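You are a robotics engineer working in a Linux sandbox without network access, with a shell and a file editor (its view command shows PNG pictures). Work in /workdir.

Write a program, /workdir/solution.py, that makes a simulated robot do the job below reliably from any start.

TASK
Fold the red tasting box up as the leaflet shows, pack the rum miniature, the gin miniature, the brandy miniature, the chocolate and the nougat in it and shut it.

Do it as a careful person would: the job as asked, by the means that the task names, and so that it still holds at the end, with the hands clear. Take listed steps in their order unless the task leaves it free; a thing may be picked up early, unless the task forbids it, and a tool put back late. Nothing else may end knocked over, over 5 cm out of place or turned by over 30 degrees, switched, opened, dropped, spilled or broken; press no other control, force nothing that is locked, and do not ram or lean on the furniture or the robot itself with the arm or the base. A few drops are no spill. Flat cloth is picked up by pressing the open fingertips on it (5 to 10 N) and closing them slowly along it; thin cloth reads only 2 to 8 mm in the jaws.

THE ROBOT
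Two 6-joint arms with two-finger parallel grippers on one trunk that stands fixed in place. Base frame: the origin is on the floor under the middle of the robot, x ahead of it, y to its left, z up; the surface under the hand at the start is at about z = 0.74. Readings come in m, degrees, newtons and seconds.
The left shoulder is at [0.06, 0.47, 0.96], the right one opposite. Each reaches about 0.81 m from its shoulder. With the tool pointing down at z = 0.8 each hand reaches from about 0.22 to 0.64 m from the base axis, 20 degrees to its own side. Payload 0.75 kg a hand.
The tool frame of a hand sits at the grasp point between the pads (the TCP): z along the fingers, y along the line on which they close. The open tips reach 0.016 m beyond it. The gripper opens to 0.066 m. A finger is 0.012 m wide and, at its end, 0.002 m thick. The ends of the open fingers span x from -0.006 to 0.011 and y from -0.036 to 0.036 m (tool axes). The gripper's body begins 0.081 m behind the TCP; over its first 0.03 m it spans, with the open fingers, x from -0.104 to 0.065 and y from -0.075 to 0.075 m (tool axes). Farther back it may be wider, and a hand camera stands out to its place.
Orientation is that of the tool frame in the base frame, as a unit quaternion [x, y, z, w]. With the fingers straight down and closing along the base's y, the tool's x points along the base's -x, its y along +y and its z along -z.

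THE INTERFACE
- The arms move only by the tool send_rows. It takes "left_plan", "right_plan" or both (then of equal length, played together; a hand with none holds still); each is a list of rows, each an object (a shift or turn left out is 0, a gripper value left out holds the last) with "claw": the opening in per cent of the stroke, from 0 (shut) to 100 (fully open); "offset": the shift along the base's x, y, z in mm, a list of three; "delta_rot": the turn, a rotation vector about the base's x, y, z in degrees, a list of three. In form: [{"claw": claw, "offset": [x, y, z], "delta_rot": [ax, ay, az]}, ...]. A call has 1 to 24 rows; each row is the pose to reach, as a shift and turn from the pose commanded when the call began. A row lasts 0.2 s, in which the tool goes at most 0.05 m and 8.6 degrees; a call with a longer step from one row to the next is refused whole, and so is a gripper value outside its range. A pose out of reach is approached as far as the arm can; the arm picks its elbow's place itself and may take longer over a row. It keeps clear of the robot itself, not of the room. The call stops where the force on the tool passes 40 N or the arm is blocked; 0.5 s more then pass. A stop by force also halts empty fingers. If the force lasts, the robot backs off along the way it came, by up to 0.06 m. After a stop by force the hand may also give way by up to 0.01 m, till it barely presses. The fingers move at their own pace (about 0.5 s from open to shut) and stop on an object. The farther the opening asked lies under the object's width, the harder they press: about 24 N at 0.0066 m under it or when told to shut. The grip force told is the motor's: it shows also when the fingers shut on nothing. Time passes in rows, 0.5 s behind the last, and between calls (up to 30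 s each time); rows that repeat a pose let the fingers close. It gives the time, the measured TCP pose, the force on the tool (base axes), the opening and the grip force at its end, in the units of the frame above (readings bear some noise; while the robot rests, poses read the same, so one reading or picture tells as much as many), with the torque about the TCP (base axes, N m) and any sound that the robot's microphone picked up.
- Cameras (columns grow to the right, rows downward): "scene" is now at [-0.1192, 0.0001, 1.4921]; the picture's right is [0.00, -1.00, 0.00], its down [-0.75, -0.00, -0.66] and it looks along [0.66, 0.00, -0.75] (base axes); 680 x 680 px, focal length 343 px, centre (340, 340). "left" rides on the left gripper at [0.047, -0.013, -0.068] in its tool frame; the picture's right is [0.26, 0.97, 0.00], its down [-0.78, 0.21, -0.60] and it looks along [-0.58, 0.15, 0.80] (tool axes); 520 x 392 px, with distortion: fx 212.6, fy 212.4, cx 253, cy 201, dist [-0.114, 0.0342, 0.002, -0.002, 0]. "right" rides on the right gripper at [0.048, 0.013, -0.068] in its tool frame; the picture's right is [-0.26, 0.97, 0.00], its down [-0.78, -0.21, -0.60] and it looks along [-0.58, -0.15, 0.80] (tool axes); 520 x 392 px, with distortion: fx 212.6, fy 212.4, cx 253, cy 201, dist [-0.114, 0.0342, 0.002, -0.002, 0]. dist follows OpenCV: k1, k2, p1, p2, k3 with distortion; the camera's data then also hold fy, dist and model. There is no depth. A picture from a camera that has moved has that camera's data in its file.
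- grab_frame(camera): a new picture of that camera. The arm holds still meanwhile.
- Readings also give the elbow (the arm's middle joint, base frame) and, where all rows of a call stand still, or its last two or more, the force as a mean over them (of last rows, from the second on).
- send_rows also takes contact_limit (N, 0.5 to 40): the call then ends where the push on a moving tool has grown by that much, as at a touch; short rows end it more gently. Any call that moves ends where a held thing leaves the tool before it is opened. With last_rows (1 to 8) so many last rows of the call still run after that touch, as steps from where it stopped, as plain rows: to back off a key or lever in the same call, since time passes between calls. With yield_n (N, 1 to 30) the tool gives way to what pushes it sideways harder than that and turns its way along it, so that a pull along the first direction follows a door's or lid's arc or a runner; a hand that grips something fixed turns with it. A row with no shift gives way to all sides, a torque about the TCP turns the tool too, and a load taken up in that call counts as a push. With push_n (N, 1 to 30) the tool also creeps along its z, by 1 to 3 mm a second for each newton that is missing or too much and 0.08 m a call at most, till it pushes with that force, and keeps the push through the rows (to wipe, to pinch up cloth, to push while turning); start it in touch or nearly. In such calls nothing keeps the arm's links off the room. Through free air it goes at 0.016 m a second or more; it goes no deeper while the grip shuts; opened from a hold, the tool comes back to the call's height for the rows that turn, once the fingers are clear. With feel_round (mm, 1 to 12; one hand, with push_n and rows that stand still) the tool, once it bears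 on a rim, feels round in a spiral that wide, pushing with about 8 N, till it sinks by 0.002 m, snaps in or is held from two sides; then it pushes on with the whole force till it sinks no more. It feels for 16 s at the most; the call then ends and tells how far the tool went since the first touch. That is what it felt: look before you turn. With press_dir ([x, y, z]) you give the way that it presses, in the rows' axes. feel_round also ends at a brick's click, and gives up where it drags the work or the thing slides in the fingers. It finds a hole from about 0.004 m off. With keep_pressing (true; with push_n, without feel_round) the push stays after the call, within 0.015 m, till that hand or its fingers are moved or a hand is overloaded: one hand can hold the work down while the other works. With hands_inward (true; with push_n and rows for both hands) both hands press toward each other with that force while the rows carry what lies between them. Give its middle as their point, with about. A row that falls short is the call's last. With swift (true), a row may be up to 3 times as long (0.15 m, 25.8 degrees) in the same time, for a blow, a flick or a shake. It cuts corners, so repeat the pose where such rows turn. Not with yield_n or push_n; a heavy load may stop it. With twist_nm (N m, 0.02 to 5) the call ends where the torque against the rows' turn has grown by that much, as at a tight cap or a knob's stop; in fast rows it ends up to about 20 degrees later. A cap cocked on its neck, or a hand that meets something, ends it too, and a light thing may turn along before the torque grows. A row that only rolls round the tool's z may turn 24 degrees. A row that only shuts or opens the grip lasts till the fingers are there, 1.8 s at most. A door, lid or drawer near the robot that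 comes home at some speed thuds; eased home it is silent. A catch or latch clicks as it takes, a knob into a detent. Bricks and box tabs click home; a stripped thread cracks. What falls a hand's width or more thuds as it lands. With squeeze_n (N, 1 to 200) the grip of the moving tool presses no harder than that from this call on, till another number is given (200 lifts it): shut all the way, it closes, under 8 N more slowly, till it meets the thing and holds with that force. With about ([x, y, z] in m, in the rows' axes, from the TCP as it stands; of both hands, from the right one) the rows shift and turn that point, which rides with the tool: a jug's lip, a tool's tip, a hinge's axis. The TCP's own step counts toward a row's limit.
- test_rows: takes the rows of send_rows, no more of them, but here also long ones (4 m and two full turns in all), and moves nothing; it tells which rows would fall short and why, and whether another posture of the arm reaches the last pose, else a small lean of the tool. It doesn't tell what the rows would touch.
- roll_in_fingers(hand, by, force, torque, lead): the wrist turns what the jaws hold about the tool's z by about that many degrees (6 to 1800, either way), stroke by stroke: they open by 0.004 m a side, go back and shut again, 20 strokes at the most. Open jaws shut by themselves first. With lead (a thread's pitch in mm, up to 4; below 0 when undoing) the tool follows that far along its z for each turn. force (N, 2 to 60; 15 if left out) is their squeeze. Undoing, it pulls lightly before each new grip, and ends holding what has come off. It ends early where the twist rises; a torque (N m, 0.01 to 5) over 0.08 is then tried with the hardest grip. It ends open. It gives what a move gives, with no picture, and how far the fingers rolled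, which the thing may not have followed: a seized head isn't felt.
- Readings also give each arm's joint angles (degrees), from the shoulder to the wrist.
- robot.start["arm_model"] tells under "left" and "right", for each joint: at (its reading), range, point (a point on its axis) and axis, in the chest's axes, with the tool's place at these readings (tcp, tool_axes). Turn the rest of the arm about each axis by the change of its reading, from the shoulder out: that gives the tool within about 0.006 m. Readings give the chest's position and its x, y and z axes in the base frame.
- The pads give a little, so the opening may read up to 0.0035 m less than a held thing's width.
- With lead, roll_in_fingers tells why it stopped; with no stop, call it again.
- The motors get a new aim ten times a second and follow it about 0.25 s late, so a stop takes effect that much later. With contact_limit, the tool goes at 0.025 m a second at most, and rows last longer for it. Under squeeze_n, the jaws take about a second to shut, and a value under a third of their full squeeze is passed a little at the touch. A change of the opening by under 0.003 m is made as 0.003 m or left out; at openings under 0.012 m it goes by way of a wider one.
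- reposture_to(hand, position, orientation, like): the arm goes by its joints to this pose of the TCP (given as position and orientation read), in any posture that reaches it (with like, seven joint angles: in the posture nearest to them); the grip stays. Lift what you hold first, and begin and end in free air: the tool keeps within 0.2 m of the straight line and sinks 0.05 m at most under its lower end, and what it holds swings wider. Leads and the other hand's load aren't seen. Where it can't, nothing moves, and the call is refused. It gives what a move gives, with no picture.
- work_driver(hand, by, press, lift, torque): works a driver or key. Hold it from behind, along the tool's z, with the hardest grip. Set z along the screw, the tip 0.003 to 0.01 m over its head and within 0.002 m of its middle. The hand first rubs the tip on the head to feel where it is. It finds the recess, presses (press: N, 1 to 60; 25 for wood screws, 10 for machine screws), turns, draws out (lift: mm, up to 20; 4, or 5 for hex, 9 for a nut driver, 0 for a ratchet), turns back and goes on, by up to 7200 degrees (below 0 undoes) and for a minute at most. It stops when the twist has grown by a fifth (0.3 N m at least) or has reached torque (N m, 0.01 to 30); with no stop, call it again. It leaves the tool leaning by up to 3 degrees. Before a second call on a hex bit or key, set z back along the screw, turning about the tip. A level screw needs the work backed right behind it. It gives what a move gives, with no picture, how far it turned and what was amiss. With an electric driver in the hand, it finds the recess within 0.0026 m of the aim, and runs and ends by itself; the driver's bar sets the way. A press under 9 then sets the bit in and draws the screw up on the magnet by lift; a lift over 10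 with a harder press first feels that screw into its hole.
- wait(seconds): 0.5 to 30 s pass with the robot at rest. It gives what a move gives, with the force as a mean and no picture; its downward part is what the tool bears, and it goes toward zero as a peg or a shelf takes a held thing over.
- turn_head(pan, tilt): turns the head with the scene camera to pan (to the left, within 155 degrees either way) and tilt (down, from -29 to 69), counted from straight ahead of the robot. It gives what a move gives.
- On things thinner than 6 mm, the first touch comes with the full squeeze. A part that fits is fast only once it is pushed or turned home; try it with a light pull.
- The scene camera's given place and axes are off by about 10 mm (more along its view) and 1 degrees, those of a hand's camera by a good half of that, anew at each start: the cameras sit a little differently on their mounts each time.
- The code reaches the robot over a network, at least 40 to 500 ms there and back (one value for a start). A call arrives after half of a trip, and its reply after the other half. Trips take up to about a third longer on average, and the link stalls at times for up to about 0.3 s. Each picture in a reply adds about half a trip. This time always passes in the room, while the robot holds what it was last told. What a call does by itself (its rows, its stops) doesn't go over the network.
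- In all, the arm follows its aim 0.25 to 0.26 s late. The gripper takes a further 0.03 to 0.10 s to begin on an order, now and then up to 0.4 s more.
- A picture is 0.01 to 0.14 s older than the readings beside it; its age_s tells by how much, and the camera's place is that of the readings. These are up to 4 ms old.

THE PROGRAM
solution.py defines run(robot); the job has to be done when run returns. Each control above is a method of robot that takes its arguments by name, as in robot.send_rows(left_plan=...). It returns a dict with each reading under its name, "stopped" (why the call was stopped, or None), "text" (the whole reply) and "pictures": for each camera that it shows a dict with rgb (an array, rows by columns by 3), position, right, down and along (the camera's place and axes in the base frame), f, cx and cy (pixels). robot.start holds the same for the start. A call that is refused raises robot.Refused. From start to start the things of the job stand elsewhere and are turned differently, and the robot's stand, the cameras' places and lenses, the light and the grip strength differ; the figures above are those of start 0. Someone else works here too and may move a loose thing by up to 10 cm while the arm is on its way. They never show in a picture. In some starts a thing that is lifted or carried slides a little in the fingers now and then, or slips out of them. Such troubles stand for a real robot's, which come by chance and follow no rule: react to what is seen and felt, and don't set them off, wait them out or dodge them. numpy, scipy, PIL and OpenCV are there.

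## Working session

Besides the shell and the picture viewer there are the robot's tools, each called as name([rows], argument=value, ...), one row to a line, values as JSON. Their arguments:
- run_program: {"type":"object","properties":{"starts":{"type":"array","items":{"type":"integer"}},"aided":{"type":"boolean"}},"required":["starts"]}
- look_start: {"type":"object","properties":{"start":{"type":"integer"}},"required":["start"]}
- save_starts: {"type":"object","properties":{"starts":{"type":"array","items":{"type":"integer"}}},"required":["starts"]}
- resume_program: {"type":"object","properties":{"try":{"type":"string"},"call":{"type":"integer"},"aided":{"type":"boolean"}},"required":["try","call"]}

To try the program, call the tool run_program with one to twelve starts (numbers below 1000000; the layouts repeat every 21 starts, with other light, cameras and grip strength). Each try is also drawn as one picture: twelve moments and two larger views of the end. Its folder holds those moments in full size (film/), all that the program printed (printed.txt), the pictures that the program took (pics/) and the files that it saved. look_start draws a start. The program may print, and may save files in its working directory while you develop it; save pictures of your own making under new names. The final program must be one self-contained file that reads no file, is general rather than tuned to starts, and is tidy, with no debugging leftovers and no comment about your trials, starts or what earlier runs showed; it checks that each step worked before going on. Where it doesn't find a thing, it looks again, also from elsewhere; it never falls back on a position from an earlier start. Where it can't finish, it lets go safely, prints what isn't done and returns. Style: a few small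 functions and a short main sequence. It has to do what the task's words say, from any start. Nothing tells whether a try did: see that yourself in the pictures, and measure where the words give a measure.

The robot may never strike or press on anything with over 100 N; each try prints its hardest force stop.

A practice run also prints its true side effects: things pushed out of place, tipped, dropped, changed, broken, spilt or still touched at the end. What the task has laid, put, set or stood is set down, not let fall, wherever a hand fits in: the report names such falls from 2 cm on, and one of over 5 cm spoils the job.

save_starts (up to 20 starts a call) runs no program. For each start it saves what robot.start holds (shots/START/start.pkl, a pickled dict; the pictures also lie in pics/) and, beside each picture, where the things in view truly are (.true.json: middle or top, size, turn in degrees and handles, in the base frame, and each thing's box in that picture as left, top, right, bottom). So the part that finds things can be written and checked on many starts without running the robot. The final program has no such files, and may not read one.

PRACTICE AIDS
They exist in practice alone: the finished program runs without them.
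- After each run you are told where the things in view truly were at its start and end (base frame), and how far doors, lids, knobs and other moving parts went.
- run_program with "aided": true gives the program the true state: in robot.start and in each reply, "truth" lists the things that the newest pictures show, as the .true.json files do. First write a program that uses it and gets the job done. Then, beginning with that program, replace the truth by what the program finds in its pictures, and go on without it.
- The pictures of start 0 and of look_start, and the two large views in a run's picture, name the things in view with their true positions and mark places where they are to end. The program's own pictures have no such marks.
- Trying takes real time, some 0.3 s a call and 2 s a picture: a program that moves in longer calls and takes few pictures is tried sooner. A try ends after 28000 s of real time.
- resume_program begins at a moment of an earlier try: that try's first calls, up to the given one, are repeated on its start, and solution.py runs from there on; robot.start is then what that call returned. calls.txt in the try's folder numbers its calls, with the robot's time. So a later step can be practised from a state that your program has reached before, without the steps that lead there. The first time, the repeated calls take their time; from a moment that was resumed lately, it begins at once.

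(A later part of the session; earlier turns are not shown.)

```bash
cd /workdir && cat src/e_pack.py
```

```text
# ------------------------------------------------------------------------------------------------ packing
# A spot is (x, y, yaw, z) of an item's underside. A route gives the spots that it may end at, whether they are in the
# box's frame, the way in as (y, z) offsets from the spot, the grip's place along the item, and how far the jaws may roll.
Route = namedtuple("Route", "goals on_box way grip rolls", defaults=(0, (0,)))


def bottle_route(x):
    """Cap to the back: the foot touches the front wall and backs off, which leaves the flap its gap."""
    return Route([(x, -14.5, 90, BOARD)], True, ((4.5, 57), (4.5, 5), (-9.5, 3), (-2.5, 3)))


def sweet_route(side):
    """Behind the caps and down along the back ear, with the fingers beside that ear's end."""
    return Route([(47.5 * side, 53.5, 90 - 90 * side, BOARD)], True, ((-8.5, 57), (-8.5, 24), (2.5, 22), (1.5, 4)), -24)


INTO_BOX = {"rum miniature": bottle_route(54), "gin miniature": bottle_route(-54), "brandy miniature": bottle_route(0),
            "chocolate": sweet_route(1), "nougat": sweet_route(-1)}
TO_OTHER_HAND = Route([(0, -14, 90, BOARD + 20)], True, ((0, 37),))


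def axis_points(spot):
    return spot[:2] + np.outer([-30, 0, 30], [cosd(spot[2]), sind(spot[2])])


def survey(rig, names):
    """Looks for items with the scene camera, and for those it doesn't show well with the hands' cameras."""
    clear_view(rig, height=230)
    sure = dict.fromkeys(names, 0.7)
    for arm, x in ((None, 0), (rig.left, 450), (rig.right, 450), (rig.left, 350), (rig.right, 350), (None, 0)):
        if arm:
            arm.travel(Aim(np.array([x, 330 * arm.side, 280]), frame(leaning(-X, 30), x=-X), OPEN, on_box=False), 230)
        pic, _ = rig.look(arm)
        for name in names:
            if sure[name] < 1:
                spot, merit = search_item(pic, ITEMS[name])
                if merit > sure[name]:
                    rig.spots[name], sure[name] = spot, merit
        clear_view(rig, height=230)
        if all(merit >= 1 for merit in sure.values()):
            return
    if min(sure.values()) == 0.7:
        raise Failed(f"the {min(sure, key=sure.get)} isn't to be seen")


def sight(rig, arm, name, spot):
    """Where a hand's camera shows an item that should be near a spot; in the box it may lie on another."""
    pic, _ = rig.look(arm)

    def match(spot):
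        for slack, yaws, cell in ((32, np.arange(-32, 33, 4), 2), (5, np.arange(-4, 5), 1)):
            spot, score = match_item(pic, arm.table, ITEMS[name], spot, slack, yaws, cell, (arm.here()[:2], arm.width))
        return spot, score

    in_box = rig.angle("back") > 20 and near(spot, rig.box, 125, 360)
    spot, score = max((match(np.r_[spot[:3], z]) for z in ((BOARD, BOARD + 20) if in_box else (0,))), key=lambda m: m[1])
    if score < 0.7:
        raise Failed(f"the {name} isn't where it was")
    return spot


def holding(grasp, spot, offset=(0, 0), on_box=False):
    """The aim of a hand that has an item at a spot, or off it by (y, z)."""
    return placed(grasp, lying(*np.add(spot, [0, offset[0], 0, offset[1]])))._replace(on_box=on_box)


def goal_in_room(rig, route, goal):
    origin, axes = lying(*rig.box[:3] * route.on_box)
    return np.r_[(origin + axes @ [*goal[:2], 0])[:2], goal[2] + rig.box[2] * route.on_box, goal[3]]


def plan_carry(arm, item, spot, route):
    """The grasp (in the item's frame), the item's spot and the goal that leave the arm room enough with the least lean."""
    def option(source, goal, flip, pitch, roll):
        grasp = tip_aim(np.array([item.middle + route.grip, 0, 6 + 22 * abs(sind(roll))]),
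                        turn(roll * X) @ frame(leaning(X, pitch), x=flip * X), item.width + 22)
        room = min(arm.room(holding(grasp, source), holding(grasp, source, (0, 55))),
                   arm.room(*[holding(grasp, goal, offset, route.on_box) for offset in route.way]))
        return min(room, 15) + 0.01 * room - 0.3 * abs(pitch) - 0.5 * abs(roll), grasp, source, goal

    return max((option(spot + [0, 0, yaw, 0], goal, flip, pitch, roll) for yaw in item.symmetry for goal in route.goals
                for flip in (1, -1) for pitch in (0, -12, 12, -24, 24) for roll in route.rolls), key=lambda o: o[0])[1:]


def check_held(arm, name):
    if abs(arm.width - ITEMS[name].width + 1) > 6:
        raise Failed(f"the {name} isn't in the fingers")


def lift(arm, name, grasp, spot):
    arm.settle(holding(grasp, spot, (0, 24)), 2)
    arm.settle(holding(grasp, spot))
    arm.work(*opened(arm.aim, 0, 6), squeeze_n=ITEMS[name].squeeze)
    check_held(arm, name)
    arm.go(shifted(arm.aim, 20 * UP), step=12)
    check_held(arm, name)


def take(rig, arm, name, route, height):
    """Lifts an item after a look from just above it; gives the grasp and the goal that go together."""
    for _ in range(3):
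        grasp, planned, goal = plan_carry(arm, ITEMS[name], rig.spots[name], route)
        arm.travel(holding(grasp, planned, (0, 55)), height)
        rig.spots[name] = sight(rig, arm, name, planned)
        if near(rig.spots[name], planned, 12, 12):
            break
    lift(arm, name, grasp, rig.spots[name])
    return grasp._replace(opening=0), goal


def put(rig, arm, name, route, grasp, goal):
    """Brings a held item in along its route, lets go and looks where it lies."""
    check_held(arm, name)
    if route.on_box:
        rig.follow(arm, 40)
    for offset in route.way:
        arm.settle(holding(grasp, goal, offset, route.on_box))
        check_held(arm, name)
    arm.work(holding(grasp, goal, (route.way[-1][0], -1.5), route.on_box), step=4)
    arm.work(*opened(arm.aim, ITEMS[name].width + 7))
    arm.work(shifted(arm.aim, 55 * UP), step=10, squeeze_n=200)
    arm.work(*opened(arm.aim, 60, 2))
    if route.on_box:
        rig.follow(slack=40)
    rig.spots[name] = sight(rig, arm, name, goal_in_room(rig, route, goal))


def carry(rig, arm, name, route):
    """Takes an item along a route, as low as the box allows, and anew where it ends amiss; false if that went wrong."""
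    clearance = 28 if not route.on_box else 64 if arm is rig.right else 192 * sind(rig.angle("back")) + 48
    clear_view(rig, arm, 230)
    with suppress(Failed):
        grasp, goal = take(rig, arm, name, route, max(110, clearance + 50))
        arm.travel(holding(grasp, goal, route.way[0], route.on_box), grasp.place[2] + clearance, step=20)
        for mm in (4.5, 5.5, 8, 8):
            put(rig, arm, name, route, grasp, goal)
            if near(rig.spots[name], goal_in_room(rig, route, goal), mm, 10) and rig.spots[name][3] == goal[3]:
                return True
            lift(arm, name, grasp._replace(opening=ITEMS[name].width + 8), rig.spots[name])
            arm.go(shifted(arm.aim, (route.way[0][1] - 20) * UP), step=12)
    set_down(arm)
    survey(rig, [name])
    return False


def set_down(arm):
    """Lowers what a hand still holds till it bears on something, and lets go."""
    if arm.grip > 3 and arm.width > 20 and arm.aim.opening < 10:
        with suppress(Halted):
            arm.work(shifted(arm.here(), (18 - arm.here().place[2]) * UP), step=5, contact_limit=5)
    arm.let_go()


def out_of_the_way(spot):
    return abs(spot[1]) > 412 and 305 < spot[0] < 585


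def parking_spots(rig, name):
    """A free place beside the work, on the item's side, either way round."""
    spot = rig.spots[name]
    others = np.vstack([axis_points(s) for other, s in rig.spots.items() if other != name])
    board = np.vstack([RIMS[k][0] @ axes.T + origin for k, (origin, axes) in panel_poses(rig.box).items()])[:, :2]

    def merit(place):
        gaps = [np.linalg.norm(axis_points(place)[:, None] - points, axis=2).min() for points in (others, board)]
        return min(gaps[0] - 72, gaps[1] - 45, 0) - 0.02 * place[0] - 0.1 * abs(place[1])

    place = max((np.array([x, y * np.sign(spot[1]), 90, 0]) for x in range(325, 576, 10) for y in (425, 445)), key=merit)
    return [place, place + [0, 0, 180, 0]]


def clear_table(rig):
    """Puts the items that lie where the box is to be folded to the sides of the table."""
    survey(rig, ITEMS)
    for _ in range(12):
        loose = [name for name, spot in rig.spots.items() if not out_of_the_way(spot)]
        if not loose:
            clear_view(rig)
            return rig.follow()
        name = max(loose, key=lambda name: abs(rig.spots[name][1]))
        arm = rig.left if rig.spots[name][1] > 0 else rig.right
        carry(rig, arm, name, Route(parking_spots(rig, name), False, ((0, 20),), 0, (0, -14, 14)))
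    raise Failed("the items can't be moved out of the way")


def pack_item(rig, name):
    """Only the hand on the lid's side reaches the sweets' places; the other passes them on by way of the middle bottle."""
    sweet = ITEMS[name].solids is CARTON
    for _ in range(5):
        arm = rig.left if rig.spots[name][1] > (-50 if sweet else 50) else rig.right
        if sweet and arm is rig.right:
            carry(rig, arm, name, TO_OTHER_HAND)
        elif carry(rig, arm, name, INTO_BOX[name]):
            return
    raise Failed(f"the {name} won't go into the box")


def pack(rig):
    loose = [name for name in INTO_BOX if rig.spots[name][3] != BOARD]
    survey(rig, loose)
    for name in loose:
        pack_item(rig, name)
    clear_view(rig, height=230)
    rig.follow()


# ------------------------------------------------------------------------------------------------ shutting
def on_lid(back, lid, lean, r, opening=OPEN, roll=30, off=1.5, push=3, inward=0):
    """One fingertip on the lid's outside; the other hangs beside the lid's near edge, over the wing there."""
    point, _, outward = lid_point(back, lid, r, off, -52)
    across, ahead = X * cosd(roll) + outward * sind(roll), leaning(-Y, lean)
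    return tip_aim(point, frame(ahead - X * (ahead @ across) / across[0], y=across), opening, 1, inward * X - push * outward)


def on_far_wing(lid, x, push=0.0):
    return tip_aim(lid_point(90, lid, 105, -27, x)[0], frame(leaning(Y, 50), x=Y), force=-push * X)


def on_corner(lid, flap, r=20, gap=0.0, down=0.0, inward=0.0, tilt=None, opening=None):
    """One fingertip on the lid and the other on the flap, r from the crease between them."""
    edge, along, outward = lid_point(90, lid, 144.3, 0, 30)
    hang, ahead = along * cosd(flap) - outward * sind(flap), outward * cosd(flap) + along * sind(flap)
    top, low = edge - 22 * along + (1.5 + gap) * outward, edge + r * hang + (1.5 + gap) * ahead
    across = unit(top - low) if tilt is None else Y * cosd(tilt) + UP * sind(tilt)
    return tip_aim(top, frame(np.cross(across, X), x=-X), opening or np.linalg.norm(top - low), 1, inward * Y - down * outward)


def behind_back(gap=0.0, push=0.0):
    return tip_aim(np.array([30, 83 + gap, 36]), frame(leaning(-Y, 25), x=-Y), 50, force=-push * Y)


def swing_lid_over(rig):
    """The right hand holds the box by the middle bottle while the left pushes the lid up and over."""
    back = rig.angle("back")
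    hold_down(rig.right, (0, -25, BOARD + 20), frame(leaning(Y, 40), x=Y), 0, 10)
    lean = min(72, 110 - back)
    behind = on_lid(back, 0, lean, 150, roll=0, off=45, push=0)
    rig.left.travel(shifted(behind, [0, 30, 70]), 230)
    rig.left.go(behind)
    rig.left.settle(on_lid(back, 0, lean, 92, roll=0, off=12, push=0), 2)
    rig.left.work(*[on_lid(*pose, roll=0) for pose in ((back + 6, 0, lean, 94), (max(60, back + 9), 3, 64, 100), (75, 6, 52, 107),
                                                       (88, 10, 38, 113), (90, 22, 22, 116))], on_lid(90, 24, 10, 115), step=12)
    here = rig.right.here()
    rig.right.work(shifted(here, 4 * UP), shifted(here, [0, -40, 50]), shifted(here, [0, -120, 60]))


def lid_under(rig, arm):
    """The lid's angle, from the place of the fingertip that bears on it."""
    here, (origin, axes) = arm.here(), lying(*rig.box[:3])
    _, y, z = (here.place + here.axes @ (TIP + Y * arm.width / 2) - origin) @ axes
    return np.degrees(np.arctan2(76.5 - y, z - 50))


def tuck_wings(rig):
    """Both wings are pressed inward together while the lid sinks till they are between the walls; true if it did."""
    left, right = rig.left, rig.right
    left.work(on_lid(90, 32, 10, 112), step=12)
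    rig.expect({"back": 90, "lid": 33, "near wing": 88}, 3)
    rig.follow(slack=40)
    beside = on_far_wing(32, 122)
    right.travel(shifted(beside, -80 * beside.axes[:, 2]))
    right.settle(beside, 2)
    for lid, rows in ((32, 4), (40, 1), (48, 1), (56, 1)):
        rig.move({left: [on_lid(90, lid, 10, 112, 48, inward=2)] * rows, right: [on_far_wing(lid, 99, 2.5)]}, step=6)
    beside = on_far_wing(56, 122)
    rig.move({left: [on_lid(90, 56, 10, 112)] * 3, right: [beside, shifted(beside, -80 * beside.axes[:, 2])]})
    rig.expect({"back": 90, "lid": 56, "near wing": 90, "far wing": 87}, 3)
    rig.follow(slack=40)
    return lid_under(rig, left) > 49


def hand_lid_over(rig):
    """The right hand takes the lid by its corner, and the left goes behind the back wall."""
    left, right = rig.left, rig.right
    ready = on_corner(56, 81, gap=6)
    right.travel(shifted(ready, -60 * ready.axes[:, 2]))
    right.settle(ready, 2)
    right.work(on_corner(58, 78, down=2), step=4)
    left.work(shifted(left.here(), [0, 30, 40]), shifted(left.here(), [0, 130, 50]))
    left.travel(shifted(behind_back(30), 80 * UP))
    left.go(behind_back(20))
    rig.follow(slack=40)
    left.settle(behind_back(4), 2)
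    left.work(behind_back())


def tuck_flap(rig):
    """Bends the flap in behind the front wall and presses the lid down; true if it went home."""
    left, right = rig.left, rig.right
    right.work(on_corner(64, 81, down=2), step=6)
    rig.move({right: [on_corner(66, 117, down=2, inward=4)] * 4, left: [behind_back(push=4)]}, step=4)
    right.work(*[on_corner(lid, flap, 18, down=3, inward=4) for lid, flap in ((71, 117), (76, 113), (79, 106))], step=4)
    rig.move({right: [on_corner(80, 95, down=4, tilt=15, opening=35), on_corner(80, 95, down=4, tilt=0, opening=45)],
              left: [behind_back()]}, step=4)
    right.work(*[on_corner(lid, 90, down=f, tilt=0, opening=45) for lid, f in ((85, 5), (90, 6), (90, 11))], step=4)
    rig.wait(3)
    if lid_under(rig, right) > 87:
        return True
    right.work(on_corner(62, 81, tilt=0, opening=45), on_corner(60, 70, gap=2), step=6)
    return False


def shut(rig):
    for _ in range(3):
        home = False
        with suppress(Failed):
            swing_lid_over(rig)
            if any(tuck_wings(rig) for _ in range(3)):
                hand_lid_over(rig)
                home = any(tuck_flap(rig) for _ in range(3))
                rig.left.work(behind_back(30), shifted(behind_back(120), 100 * UP))
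        rig.right.let_go(45)
        rig.left.let_go()
        clear_view(rig, height=150 if home else 250)
        rig.expect({"back": 90, "flap": 88} if home else {"flap": 81, "near wing": 81, "far wing": 81}, 3)
        rig.expect({"lid": 90} if home else {"lid": 25, "back": 45}, 25)
        rig.follow()
        if home and rig.angle("lid") > 84:
            return
    raise Failed("the lid won't shut with its wings and flap inside")


# ------------------------------------------------------------------------------------------------ the job
STEPS = (("look the blank over", calibrate), ("make room", clear_table), ("fold the sides up", fold_sides),
         ("fold the ears in", fold_ears), ("roll the front wall over", fold_front),
         ("crease the wings and the flap", crease_wings_and_flap), ("raise the back wall", raise_back),
         ("pack the box", pack), ("shut the box", shut))


def withdraw(rig):
    for arm in rig.arms:
        with suppress(Failed, rig.robot.Refused):
            set_down(arm)
    for arm in 2 * rig.arms:
        with suppress(Failed, rig.robot.Refused):
            arm.step_aside(230)


def attempt(rig, step):
    """Does a step, and if that fails, once more from where things then stand."""
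    try:
        step(rig)
    except (Failed, rig.robot.Refused):
        withdraw(rig)
        rig.follow()
        step(rig)


def run(robot):
    rig, todo = None, list(STEPS)
    try:
        rig = Rig(robot)
        while todo:
            attempt(rig, todo[0][1])
            todo.pop(0)
        print("The box is folded, packed and shut.")
    except (Failed, robot.Refused) as trouble:
        if rig:
            withdraw(rig)
        print(f"Stopped: {trouble}. Not done: {', '.join(job for job, _ in todo)}.")
```

```bash
cd /workdir && cat src/b_see.py; cat src/dev.py; cat mk
```

```text
# ------------------------------------------------------------------------------------------------ seeing
Picture = namedtuple("Picture", "rgb pose focus centre dist close")


def picture(data, flip):
    """A camera's data in this program's units, mirrored if flip is -1."""
    mirror, (k1, k2, p1, p2) = np.array([1, flip, 1]), data.get("dist", np.zeros(4))[:4]
    rgb = np.float32(data["rgb"][:, ::flip])
    place = 1000 * mirror * data["position"] - TABLE_HEIGHT * UP
    centre = np.array([data["cx"] if flip > 0 else rgb.shape[1] - data["cx"], data["cy"]]) - 0.5
    return Picture(rgb, (place, frame(mirror * data["along"], y=mirror * data["down"])),
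                   np.array([data["f"], data.get("fy", data["f"])]), centre, (k1, k2, p1, flip * p2), "dist" in data)


def project(pic, points):
    """Pixels of points given in the camera's frame; NaN outside its cone."""
    x, y = points[:, :2].T / np.where(points[:, 2] > 5, points[:, 2], np.nan)
    k1, k2, p1, p2 = pic.dist
    r2 = x * x + y * y
    gain = np.where(r2 < 4, 1 + k1 * r2 + k2 * r2 * r2, np.nan)
    return np.column_stack([x * gain + 2 * p1 * x * y + p2 * (r2 + 2 * x * x),
                            y * gain + p1 * (r2 + 2 * y * y) + 2 * p2 * x * y]) * pic.focus + pic.centre


def sample(image, pixels, fill=np.nan):
    at = np.nan_to_num(pixels, nan=-9)
    return map_coordinates(image, [at[..., 1], at[..., 0]], order=1, cval=fill, output=np.float32)


def find_edges(field, at, normal, reach, least):
    """Along each normal, how far off the field falls most steeply (NaN where it doesn't)."""
    steps = np.arange(-reach - 1.5, reach + 1.6, 0.5)
    profile = sample(field, at[:, None] + normal[:, None] * steps[:, None])
    fall, steps = np.nan_to_num(profile[:, :-4] - profile[:, 4:], nan=-999), steps[3:-3]
    before, here, after = fall[:, :-2], fall[:, 1:-1], fall[:, 2:]
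    peak = (here >= np.maximum(before, after)) & (np.minimum(before, after) > -999) & (here > least)
    best = np.arange(len(at)), (peak * here * np.exp(-0.5 * (steps / reach) ** 2)).argmax(1)
    fine = 0.25 * (before - after)[best] / np.minimum((before - 2 * here + after)[best], -1e-6)
    return np.where(peak[best], steps[best[1]] + fine, np.nan)


def edge_pixels(pic, points, tangents):
    """The pixels of edge points given in the camera's frame, and the edges' normals there."""
    at = project(pic, points)
    along = project(pic, points + 0.1 * tangents) - at
    return at, along[:, ::-1] * [-1, 1] / np.linalg.norm(along, axis=1)[:, None]


def fit_edges(pic, model, measure, x, mean, cov, reaches):
    """Robustly updates an estimate (mean, cov), from a guess x on, so that a model's edges lie on those of a picture.

    model(x) gives edge points and tangents in the camera's frame; measure(x, pixels, normals, reach) tells how far
    along its normal each edge really lies."""
    prior, probes = np.linalg.inv(cov), np.diag(np.sqrt(np.diag(cov)) * 1e-3)
    for reach in reaches:
        at, normal = edge_pixels(pic, *model(x))
        offset = measure(x, at, normal, reach)
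        ok = np.isfinite(offset)
        slopes = np.nan_to_num([((project(pic, model(x + e)[0][ok]) - at[ok]) * normal[ok]).sum(1) / e.sum() for e in probes])
        step = np.zeros(len(x))
        for scale in reach * np.array([0.6, 0.4, 0.25, 0.25]):
            weighted = slopes * (1 + ((offset[ok] - step @ slopes) / scale) ** 2) ** -2 / (2 * scale) ** 2
            info = prior + weighted @ slopes.T
            step = np.linalg.solve(info, weighted @ offset[ok] + prior @ (mean - x))
        x = x + step
    return x, np.linalg.inv(info)


def find_mount(pic, nominal, opening):
    """Where a hand's camera really sits in the tool frame, from the outlines of the open fingers."""
    points, tangents = [], []
    for s in (1, -1):
        for a, b, n in (((14.28, 15.09, -14.5), (8.11, 2.37, 15.5), 20), ((8.11, 0, 15.5), (-1.57, 0, 15.55), 4),
                        ((-1.57, 0, 15.55), (-19.57, 4.95, -34.5), 25)):
            a, b = ((end + Y * opening / 2) * [1, s, 1] for end in (a, b))
            points += [a + (b - a) * (i + 0.8) / (n + 0.6) for i in range(n)]
            tangents += [s * unit(b - a)] * n
    points, tangents, darkness = np.array(points), np.array(tangents), -60 * np.log(pic.rgb.max(2) + 30)

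    def model(x):
        place, axes = nudged(nominal, x)
        return (points - place) @ axes, tangents @ axes

    def contrast(x):
        at, normal = edge_pixels(pic, *model(x))
        return np.nansum(np.clip(sample(darkness, at - 5 * normal) - sample(darkness, at + 5 * normal), 0, 25))

    rough = max((np.r_[shift, 0, 0, 0] for shift in product(np.arange(-20, 21, 2.5), repeat=3)), key=contrast)
    error, _ = fit_edges(pic, model, lambda x, at, normal, reach: find_edges(darkness, at, normal, reach, 9), rough,
                         np.zeros(6), np.diag(np.square([5, 5, 6, 0.3, 0.3, 0.3])), (9, 7, 5, 3, 2))
    return nudged(nominal, error)


def redness(rgb, grain):
    """How red each pixel is; NaN on and beside black parts over grain pixels wide, which hide what lies behind."""
    red = rgb @ np.float32([1, -1.5, 0.5])
    exposure = np.percentile(np.r_[0, rgb[red > 0.4 * rgb[..., 0] + 20, 0]], 75)
    black = np.uint8((rgb.max(2) < max(85, 0.55 * exposure)) & (red < 0.25 * rgb[..., 0] + 4))
    kernel = np.ones((grain, grain))
    return np.where(cv2.dilate(cv2.morphologyEx(black, cv2.MORPH_OPEN, kernel), kernel), np.nan, red)


def box_edges(box, eye, face=1):
    """Points and tangents along the rims of the panels' faces toward a camera (face -1: away), in its frame."""
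    points, tangents = [], []
    for name, (origin, axes) in panel_poses(box).items():
        toward = np.sign((eye[0] - origin) @ axes[:, 2])
        points.append((RIMS[name][0] + face * toward * BOARD / 2 * UP) @ axes.T + origin)
        tangents.append(toward * RIMS[name][1] @ axes.T)
    return (np.vstack(points) - eye[0]) @ eye[1], np.vstack(tangents) @ eye[1]


def visible_edges(pic, box, eye, at, normal):
    """Which rim points show as an end of the red: those on the silhouette, and unhidden ones beside a cut face."""
    mask = np.zeros(pic.rgb.shape[:2], np.uint8)
    for rim in np.split(at, np.cumsum([len(r[0]) for r in RIMS.values()])[:-1]):
        rim = rim[np.isfinite(rim[:, 0])]
        if len(rim) > 2:
            cv2.fillPoly(mask, [np.int32(np.round(16 * rim))], 1, shift=4)
    on_outline = sample(cv2.morphologyEx(mask, cv2.MORPH_CLOSE, np.ones((3, 3))), at + 2.5 * normal, 1) < 0.5
    band = ((project(pic, box_edges(box, eye, -1)[0]) - at) * normal).sum(1)
    by_cut = np.concatenate([r[2] for r in RIMS.values()]) & (band > 2.5)
    rays = box_edges(box, eye)[0] @ eye[1].T
    for name, (origin, axes) in panel_poses(box).items():
        start, local = (eye[0] - origin) @ axes, rays @ axes
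        share = -start[2] / (local[:, 2] + 1e-9)
        by_cut &= ~((0 < share) & (share < 0.97) & within(PANELS[name].outline, start + share[:, None] * local))
    return on_outline | by_cut


def fit_box(views, mean, cov, reaches):
    """Updates an estimate from the box's edges in views of one camera; also tells for each the share of edges that fit.

    A view is a picture and its camera's pose as a function of the estimate, which begins with the box's state."""
    n, lens = len(BOX_STATE), views[0][0]
    fields = [redness(pic.rgb, 7 if pic.close else 3) for pic, _ in views]

    def model(x):
        return np.hstack([box_edges(x[:n], eye(x)) for _, eye in views])

    def measure(x, at, normal, reach):
        parts = zip(views, fields, np.split(at, len(views)), np.split(normal, len(views)))
        return np.hstack([np.where(visible_edges(pic, x[:n], eye(x), *edges), find_edges(field, *edges, reach, 18), np.nan)
                          for (pic, eye), field, *edges in parts])

    x, cov = fit_edges(lens, model, measure, mean, mean, cov, reaches)
    offsets = measure(x, *edge_pixels(lens, *model(x)), 12).reshape(len(views), -1)
    return x, cov, (np.abs(offsets) < 3).sum(1) / (np.isfinite(offsets).sum(1) + 1)


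class Plan:
    """A picture redrawn as if seen from straight above, on the level of the point middle."""

    def __init__(self, pic, middle, half, cell):
        self.eye, self.cell, self.corner = pic.pose[0], cell, middle - half * (X + Y)
        n = 2 * int(half / cell) + 1
        self.points = self.corner + cell * np.moveaxis(np.mgrid[:n, :n, :1], 0, -1)[:, :, 0]
        at = project(pic, (self.points.reshape(-1, 3) - self.eye) @ pic.pose[1]).reshape(n, n, 2)
        self.rgb = np.dstack([sample(pic.rgb[..., k], at, 0) for k in range(3)])

    def draw(self, solids):
        """The cells that convex solids cover, as the camera sees them."""
        mask = np.zeros(self.rgb.shape[:2], np.float32)
        for corners in solids:
            rays = corners - self.eye
            cells = (self.eye + rays * (self.corner[2] - self.eye[2]) / np.minimum(rays[:, 2:], -1) - self.corner) / self.cell
            cv2.fillConvexPoly(mask, cv2.convexHull(np.int32(16 * cells[:, 1::-1])), 1, shift=4)
        return mask

    def match(self, evidence, stencils, slack):
        """The score, index and shift of the stencil that fits the evidence best within slack of where it is drawn."""
        k = int(slack / self.cell)
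        scores = np.array([cv2.matchTemplate(evidence, s[k:-k, k:-k], cv2.TM_CCORR) for s in stencils])
        index, *cell = np.unravel_index(scores.argmax(), scores.shape)
        return scores.max(), index, self.cell * (np.array(cell) - k)

    def red(self):
        """1 where the box's red shows, -1 where it doesn't, 0 where that can't be told."""
        share = redness(self.rgb, 3) / (self.rgb[..., 0] + 1)
        return np.float32(np.nan_to_num(np.clip(8 * (share - 0.4), -1, 1)))


def box_solids(box):
    return [PANELS[name].outline @ axes.T + origin for name, (origin, axes) in panel_poses(box).items()]


def match_box(pic, box, slack, yaws):
    """The box's state with the place and yaw at which it covers the red best, and the share that red bears out."""
    plan = Plan(pic, np.r_[box[:2], 0], 340 + slack, 4)
    states = [np.r_[box[:2], box[2] + yaw, box[3:]] for yaw in yaws]
    stencils = [plan.draw(box_solids(state)) for state in states]
    score, index, shift = plan.match(plan.red(), stencils, slack)
    return np.r_[box[:2] + shift, states[index][2:]], score / stencils[index].sum()


def match_hinge(pics, box, name, doubt):
    """The angle of a hinge at which the box covers the red in some pictures best."""
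    index, angles = BOX_STATE.index(name), np.arange(0, 120, 3)
    origin, axes = panel_poses(box)[name]
    scores = -20 * np.square((angles - box[index]) / doubt)
    for pic in pics:
        plan = Plan(pic, (origin + axes @ PANELS[name].crease) * (X + Y), 200, 2)
        red = plan.red()
        scores += [(plan.draw(box_solids(np.r_[box[:index], a, box[index + 1:]])) * red).sum() for a in angles]
    return angles[scores.argmax()]


# Logarithms of each colour's red, green and blue over the table's.
COLOURS = {"table": (-0.15, -0.15, -0.15), "red": (0.13, -0.75, -0.83), "amber": (-0.2, -0.8, -1.38), "gold": (0.05, -0.15, -0.75),
           "blue": (-0.84, -0.4, -0.08), "green": (-0.93, -0.6, -1.14), "black": (-1.17, -1.25, -1.37),
           "white": (0.55, 0.55, 0.52), "cream": (0.37, 0.3, 0.1)}


def table_colour(pic):
    rgb = Plan(pic, 430 * X, 400, 6).rgb[45:90].reshape(-1, 3)
    return np.median(rgb[rgb.min(1) > np.maximum(0.72 * rgb.max(1), 70)], axis=0)


def colour_shares(rgb, table, names):
    """How much each pixel belongs to each of the named colours."""
    r, g, b = np.moveaxis(np.log((rgb[:, :, None] + 1) / np.minimum(table * np.exp(list(COLOURS.values())), 256)), 3, 0)
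    gaps = ((r - g) / 0.12) ** 2 + ((b - g) / 0.12) ** 2 + (g / 0.25) ** 2
    weights = np.exp(0.5 * (gaps.min(2, keepdims=True) - gaps))
    shares = weights / weights.sum(2, keepdims=True) * rgb.any(2, keepdims=True)
    return np.float32(shares[..., [list(COLOURS).index(name) for name in names]])


def edge_directions(image, faint):
    """The cosine and sine of twice each edge's direction, fading out for steps under faint."""
    down, right = (np.atleast_3d(cv2.Sobel(image, -1, *order)) / 4 for order in ((0, 1), (1, 0)))
    parts = np.dstack([(down * down - right * right).sum(2), 2 * (down * right).sum(2)])
    return parts / ((down * down + right * right).sum(2, keepdims=True) + faint ** 2)


def item_stencil(plan, item, spot):
    """Weights that reward each part's colour within that part, punish it in a band around it, and reward its outline."""
    origin, axes = lying(*spot)
    parts = [plan.draw([solid @ axes.T + origin]) for solid in item.solids]
    outline = edge_directions(cv2.GaussianBlur(np.dstack(parts), (0, 0), 0.7), 0.5)
    bands = [cv2.dilate(part, np.ones((2 * int(7 / plan.cell) + 1,) * 2)) - part for part in parts]
    parts[0] = np.maximum(parts[0] - sum(parts[1:]), 0)
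    weights = np.float32([0.6, 0.25, 0.15] if len(parts) > 1 else [1])
    areas = np.dstack([part / (part.sum() + 1) - band / (band.sum() + 1) for part, band in zip(parts, bands)]) * weights
    return np.dstack([areas, outline / (np.linalg.norm(outline, axis=2).sum() + 1)])


def match_item(pic, table, item, spot, slack, yaws, cell, jaws=None):
    """Where near spot = (x, y, yaw, z) an item lies, and how well it shows there.

    With jaws = (pose, opening) the picture is a close one: edges count too, and black only between the fingers."""
    plan = Plan(pic, np.array([*spot[:2], spot[3] + 15]), slack + 75, cell)
    colours = colour_shares(plan.rgb, table, item.colours)
    edges = edge_directions(np.log(plan.rgb + 15), 0.25) * cv2.erode(np.float32(plan.rgb.any(2)), np.ones((5, 5)))[..., None]
    if jaws and "black" in item.colours:
        (place, axes), opening = jaws
        colours[np.abs((plan.points - place) @ axes[:, 1]) > opening / 2] = 0
    stencils = [item_stencil(plan, item, spot + [0, 0, yaw, 0]) for yaw in yaws]
    score, index, shift = plan.match(np.dstack([colours, edges * (2 if jaws else 0)]), stencils, slack)
    return spot + [*shift, yaws[index], 0], score


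def table_only(pic, table):
    """A picture in which all that lies beyond the table's edges is as black as the robot."""
    r, g, b = np.moveaxis(np.log((cv2.blur(pic.rgb, (3, 3)) + 1) / table), 2, 0)
    top = np.uint8((np.hypot(r - g, b - g) < 0.08) & (np.abs(g) < 0.4) | (r - g > 0.6))
    _, labels = cv2.connectedComponents(cv2.morphologyEx(top, cv2.MORPH_OPEN, np.ones((5, 5))))
    areas = np.r_[0, np.bincount(labels.ravel())[1:]]
    mask = cv2.fillConvexPoly(np.zeros_like(top), cv2.convexHull(cv2.findNonZero(np.uint8(areas[labels] >= areas.max() / 6))), 1)
    return pic._replace(rgb=np.where(mask[..., None], pic.rgb, 0.28 * table))


def search_item(pic, item):
    """An item's best place on the table, and how sure that is (1 is enough); black is less sure, for the robot is black."""
    table = table_colour(pic)
    pic, found = table_only(pic, table), []
    for y in (-460, 0, 460):
        spot, _ = match_item(pic, table, item, np.array([460.0, y, 0, 0]), 260, range(0, 360, 15), 3)
        found.append(match_item(pic, table, item, spot, 15, range(0, 360, 5), 1.5))
    spot, score = max(found, key=lambda match: match[1])
    return spot, score / (0.62 if "black" in item.colours else 0.35)


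# ================= DEV ONLY
import pickle, sys, glob, os, time, traceback
np.set_printoptions(precision=1, suppress=True, linewidth=220)
TN = {"left side":"near side","right side":"far side","left front ear":"near front ear","right front ear":"far front ear","left back ear":"near back ear","right back ear":"far back ear","front wall":"front","wall top":"rim","inner wall":"inner","back wall":"back","lid":"lid","lid flap":"flap","left lid wing":"near wing","right lid wing":"far wing"}
SHORT = {n: "".join(w[0] for w in n.split()) if " " in n else n[:2] for n in BOX_STATE[3:]}
class D: T = [0, 0]; n = 0; truth = {}; fresh = set(); log = []; shots = 0; f = None; resume = None; stop_after = None; rig = None; t0 = time.time()
def note(*a):
    if D.f is None: D.f = open("trace.txt", "w")
    print(*a, file=D.f, flush=True)
def absorb(rig, reply):
    if "truth" not in reply: return
    D.fresh = set()
    for t in reply["truth"]:
        n = t["name"].replace("red tasting ", "").replace("box ", ""); n = TN.get(n, n)
        if rig.flip < 0 and n in SHORT: n = n.replace("near", "N").replace("far", "near").replace("N", "far")
        D.truth[n] = t; D.fresh.add(n)
def true_spot(rig, n):
    t = D.truth.get(n)
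    if not t: return np.full(4, np.nan)
    yaw = t["yaw"] + (90 if "mini" in n else 0)
    if rig.flip < 0: yaw = 180 - yaw if n == "box" else -yaw
    return np.array([t["centre"][0]*1000, t["centre"][1]*1000*rig.flip, wrapped(yaw), t["centre"][2]*1000 - 740])
def true_angles():
    return " ".join(f"{SHORT[n]}{t['now']:.0f}" for n in SHORT if n in D.fresh for t in [D.truth[n]] if abs(t["now"]) > 0.5)
def callers():
    f, out = sys._getframe(2), []
    while f:
        n = f.f_code.co_name
        if n not in ("move", "_call", "<genexpr>", "<listcomp>", "run", "_run", "look", "_look", "_follow", "<module>", "<lambda>", "_sight", "go_on") and f.f_globals is globals(): out.append(n)
        f = f.f_back
    return "<".join(out[:3])
_call0 = Rig.call
def _call(self, control, **k):
    t = time.time(); reply = _call0(self, control, **k); D.T[control == 'grab_frame'] += time.time() - t; D.n += 1; absorb(self, reply)
    if control == "grab_frame": return reply
    o, R = lying(*self.box[:3]); s = ""
    for arm in self.arms:
        if arm.name + "_plan" in k or (control == "wait" and np.any(arm.aim.load)):
            h = arm.here(); F = np.array(reply[arm.name + "_wrist_force"]) * [1, self.flip, 1]
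            s += f" {'LR'[arm is self.right]}{np.round((h.place + h.axes @ TIP - o) @ R).astype(int)} e{np.round((h.place - arm.aim.place) @ R).astype(int)} F{np.round(F @ R).astype(int)} w{arm.width:.1f} g{arm.grip:.0f}"
    odd = [l[:130] for l in reply["text"].split("\n") if "out of reach" in l or "heard" in l or "stopped in" in l]
    b = true_spot(self, "box")
    note(D.n, callers(), re.sub(r"\[ +", "[", re.sub(" +", " ", s)), "|", true_angles(), f"| {b[0]:.0f} {b[1]:.0f} {b[2]:.0f}", D.truth.get("box", {}).get("tilt") or "", *(["!!"] + odd if odd else []))
    D.log.append((D.n, callers(), {k_: v for k_, v in reply.items() if k_ != "pictures"}, self.x.copy(), {a.name: (tuple(a.aim), a.sent) for a in self.arms}))
    return reply
Rig.call = _call
_fit0 = Rig.fit
def _fit(self, views, reaches, arm=None):
    shares = _fit0(self, views, reaches, arm)
    for k, (pic, eye) in enumerate(views): _show(self, pic, eye, arm, k, shares[k])
    return shares
def _show(self, pic, eye, arm, k, share):
    e = eye(self.x); pts, tan = box_edges(self.box, e); u = project(pic, pts); al = project(pic, pts + 0.1*tan) - u
    nrm = al[:, ::-1] * [-1, 1] / np.linalg.norm(al, axis=1)[:, None]; vis = visible_edges(pic, self.box, e, u, nrm)
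    off = np.where(vis, find_edges(redness(pic.rgb, 7 if arm else 3), u, nrm, 4, 18), np.nan); ok = np.abs(off) < 1
    im = np.ascontiguousarray(np.uint8(pic.rgb[:, :, ::-1]))
    if not arm:
        c = np.clip(np.nanmean(u, 0).astype(int), 135, 540); im = cv2.resize(im[c[1]-98:c[1]+98, c[0]-130:c[0]+130], None, fx=2, fy=2, interpolation=cv2.INTER_CUBIC); u = (u - c + [130.5, 98.5])*2 - 0.5
    for a, o, v in zip(u, ok, vis):
        if v and np.isfinite(a[0]) and abs(a).max() < 2000: cv2.circle(im, tuple((a*16).astype(int).tolist()), 10, (0,255,0) if o else (255,128,0), -1, cv2.LINE_AA, 4)
    cv2.imwrite(f"{D.n:04d}_{'LR'[arm is self.right] if arm else 's'}{k or ''}.jpg", im if not arm else im[::-1, ::-1])
    b = true_spot(self, "box")
    errs = " ".join(f"{SHORT[n]}{self.angle(n):.0f}" + (f"/{D.truth[n]['now']:.0f}" if n in D.fresh else "") for n in SHORT if abs(self.angle(n)) > 1 or n in D.fresh and abs(D.truth[n]["now"]) > 1)
    note(D.n, "FIT", "LR"[arm is self.right] if arm else "s", f"{ok.sum()}/{np.isfinite(off).sum()}", f"{share:.2f}", "box", self.box[:3], "err", self.box[:3] - b[:3], errs, self.x[arm.part] if arm else self.x[-6:])
Rig.fit = _fit
_sight0 = sight
def sight(rig, arm, name, spot):
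    try: s = _sight0(rig, arm, name, spot)
    except Failed: note(D.n, "SIGHT none", name, spot, "true", true_spot(rig, name)); raise
    note(D.n, "SIGHT", name, s, "moved", s[:3] - spot[:3], "err", (s - true_spot(rig, name))[:3], f"score {D.score:.2f} tilt", D.truth.get(name, {}).get("tilt"))
    return s
_mi = match_item
def match_item(*a):
    r = _mi(*a); D.score = r[1]; return r
_survey0 = survey
def survey(rig, names):
    _survey0(rig, names)
    note(D.n, "SURVEY", *[f"{n[:4]} {rig.spots[n][:3]} err {(rig.spots[n] - true_spot(rig, n))[:2]}" for n in names])
_Fi = Failed.__init__
def _fi(self, *a):
    _Fi(self, *a)
    if "too short" not in str(a) or "room" not in callers(): note(D.n, "FAILED", callers(), *a)
Failed.__init__ = _fi
D.faults = []
def inject(name, nth=1):
    """raise Halted after the nth return of a function"""
    f, count = globals()[name], [0]
    def g(*a, **k):
        r = f(*a, **k); count[0] += 1
        if count[0] == nth: raise Halted("INJECTED after " + name)
        return r
    globals()[name] = g
def weak(nth):
    f, count = press_tabs, [0]
    def g(rig, arm, presser, newtons):
        count[0] += 1
        if count[0] <= nth: raise Halted("INJECTED no press")
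        return f(rig, arm, presser, newtons)
    globals()["press_tabs"] = g
def checkpoint(rig, k):
    arms = [{n: tuple(v) if n == "aim" else v for n, v in a.__dict__.items() if n != "rig"} for a in rig.arms]
    pickle.dump(({n: v for n, v in rig.__dict__.items() if n not in ("robot", "arms", "left", "right")}, arms, D.n, D.truth), open(f"ck{k}.pkl", "wb"))
def restore(robot, path):
    d, arms, D.n, D.truth = pickle.load(open(path, "rb")); rig = Rig.__new__(Rig); rig.__dict__.update(d); rig.robot = robot; rig.arms = []
    for a in arms:
        arm = Arm.__new__(Arm); arm.__dict__.update(a); arm.rig = rig; arm.aim = Aim(*arm.aim); rig.arms.append(arm)
    rig.left, rig.right = rig.arms[::rig.flip]
    return rig
def _run(robot):
    k0, marks = 0, []
    if D.resume:
        here = np.array(robot.start["left_position"] + robot.start["right_position"]); k0 = D.resume[1]
        def gap(p):
            d, arms = pickle.load(open(p, "rb"))[:2]
            return np.abs(np.concatenate([(a["told"][0]*[1, d["flip"], 1] + [0, 0, 740])/1000 for a in arms]) - here).sum()
        rig = restore(robot, min([p for r in D.resume[0] for p in glob.glob(f"/workdir/runs/{r:03d}_*/ck{k0}.pkl")], key=gap))
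    else: rig = Rig(robot)
    absorb(rig, robot.start)
    if D.faults:
        fault = D.faults[int(1e4 * abs(robot.start["left_position"][0] + robot.start["right_position"][1] * 3)) % len(D.faults)]; print(fault); exec(fault)
    try:
        for k, (job, step) in list(enumerate(STEPS))[k0:]:
            checkpoint(rig, k); note("=====", k, job, "call", D.n, "flip", rig.flip); marks.append(f"{k}@{D.n}")
            if D.stop_after is not None and k > D.stop_after: break
            attempt(rig, step)
        else: print("DONE")
    except (Failed, robot.Refused) as e: print("FAILED", job, D.n, str(e)[:110]); note("ENDED", e)
    except Exception: print(traceback.format_exc()[-600:])
    print(*marks, true_angles(), f"real {time.time() - D.t0:.0f}s (moves {D.T[0]:.0f} pics {D.T[1]:.0f})")
    pickle.dump(D.log, open("log.pkl", "wb"))
run = _run
#!/bin/sh
# ./mk [python lines appended] builds the dev version; ./mk final builds the clean one
cd /workdir
cat src/a_base.py src/b_see.py src/c_rig.py src/d_fold.py src/e_pack.py > solution.py
if [ "$1" != final ]; then cat src/dev.py >> solution.py; for l in "$@"; do echo "$l" >> solution.py; done; fi
python3 -m py_compile solution.py
```

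```bash
cd /workdir && ./mk && echo built && cp -r src old/src_085
```

```text
built
```

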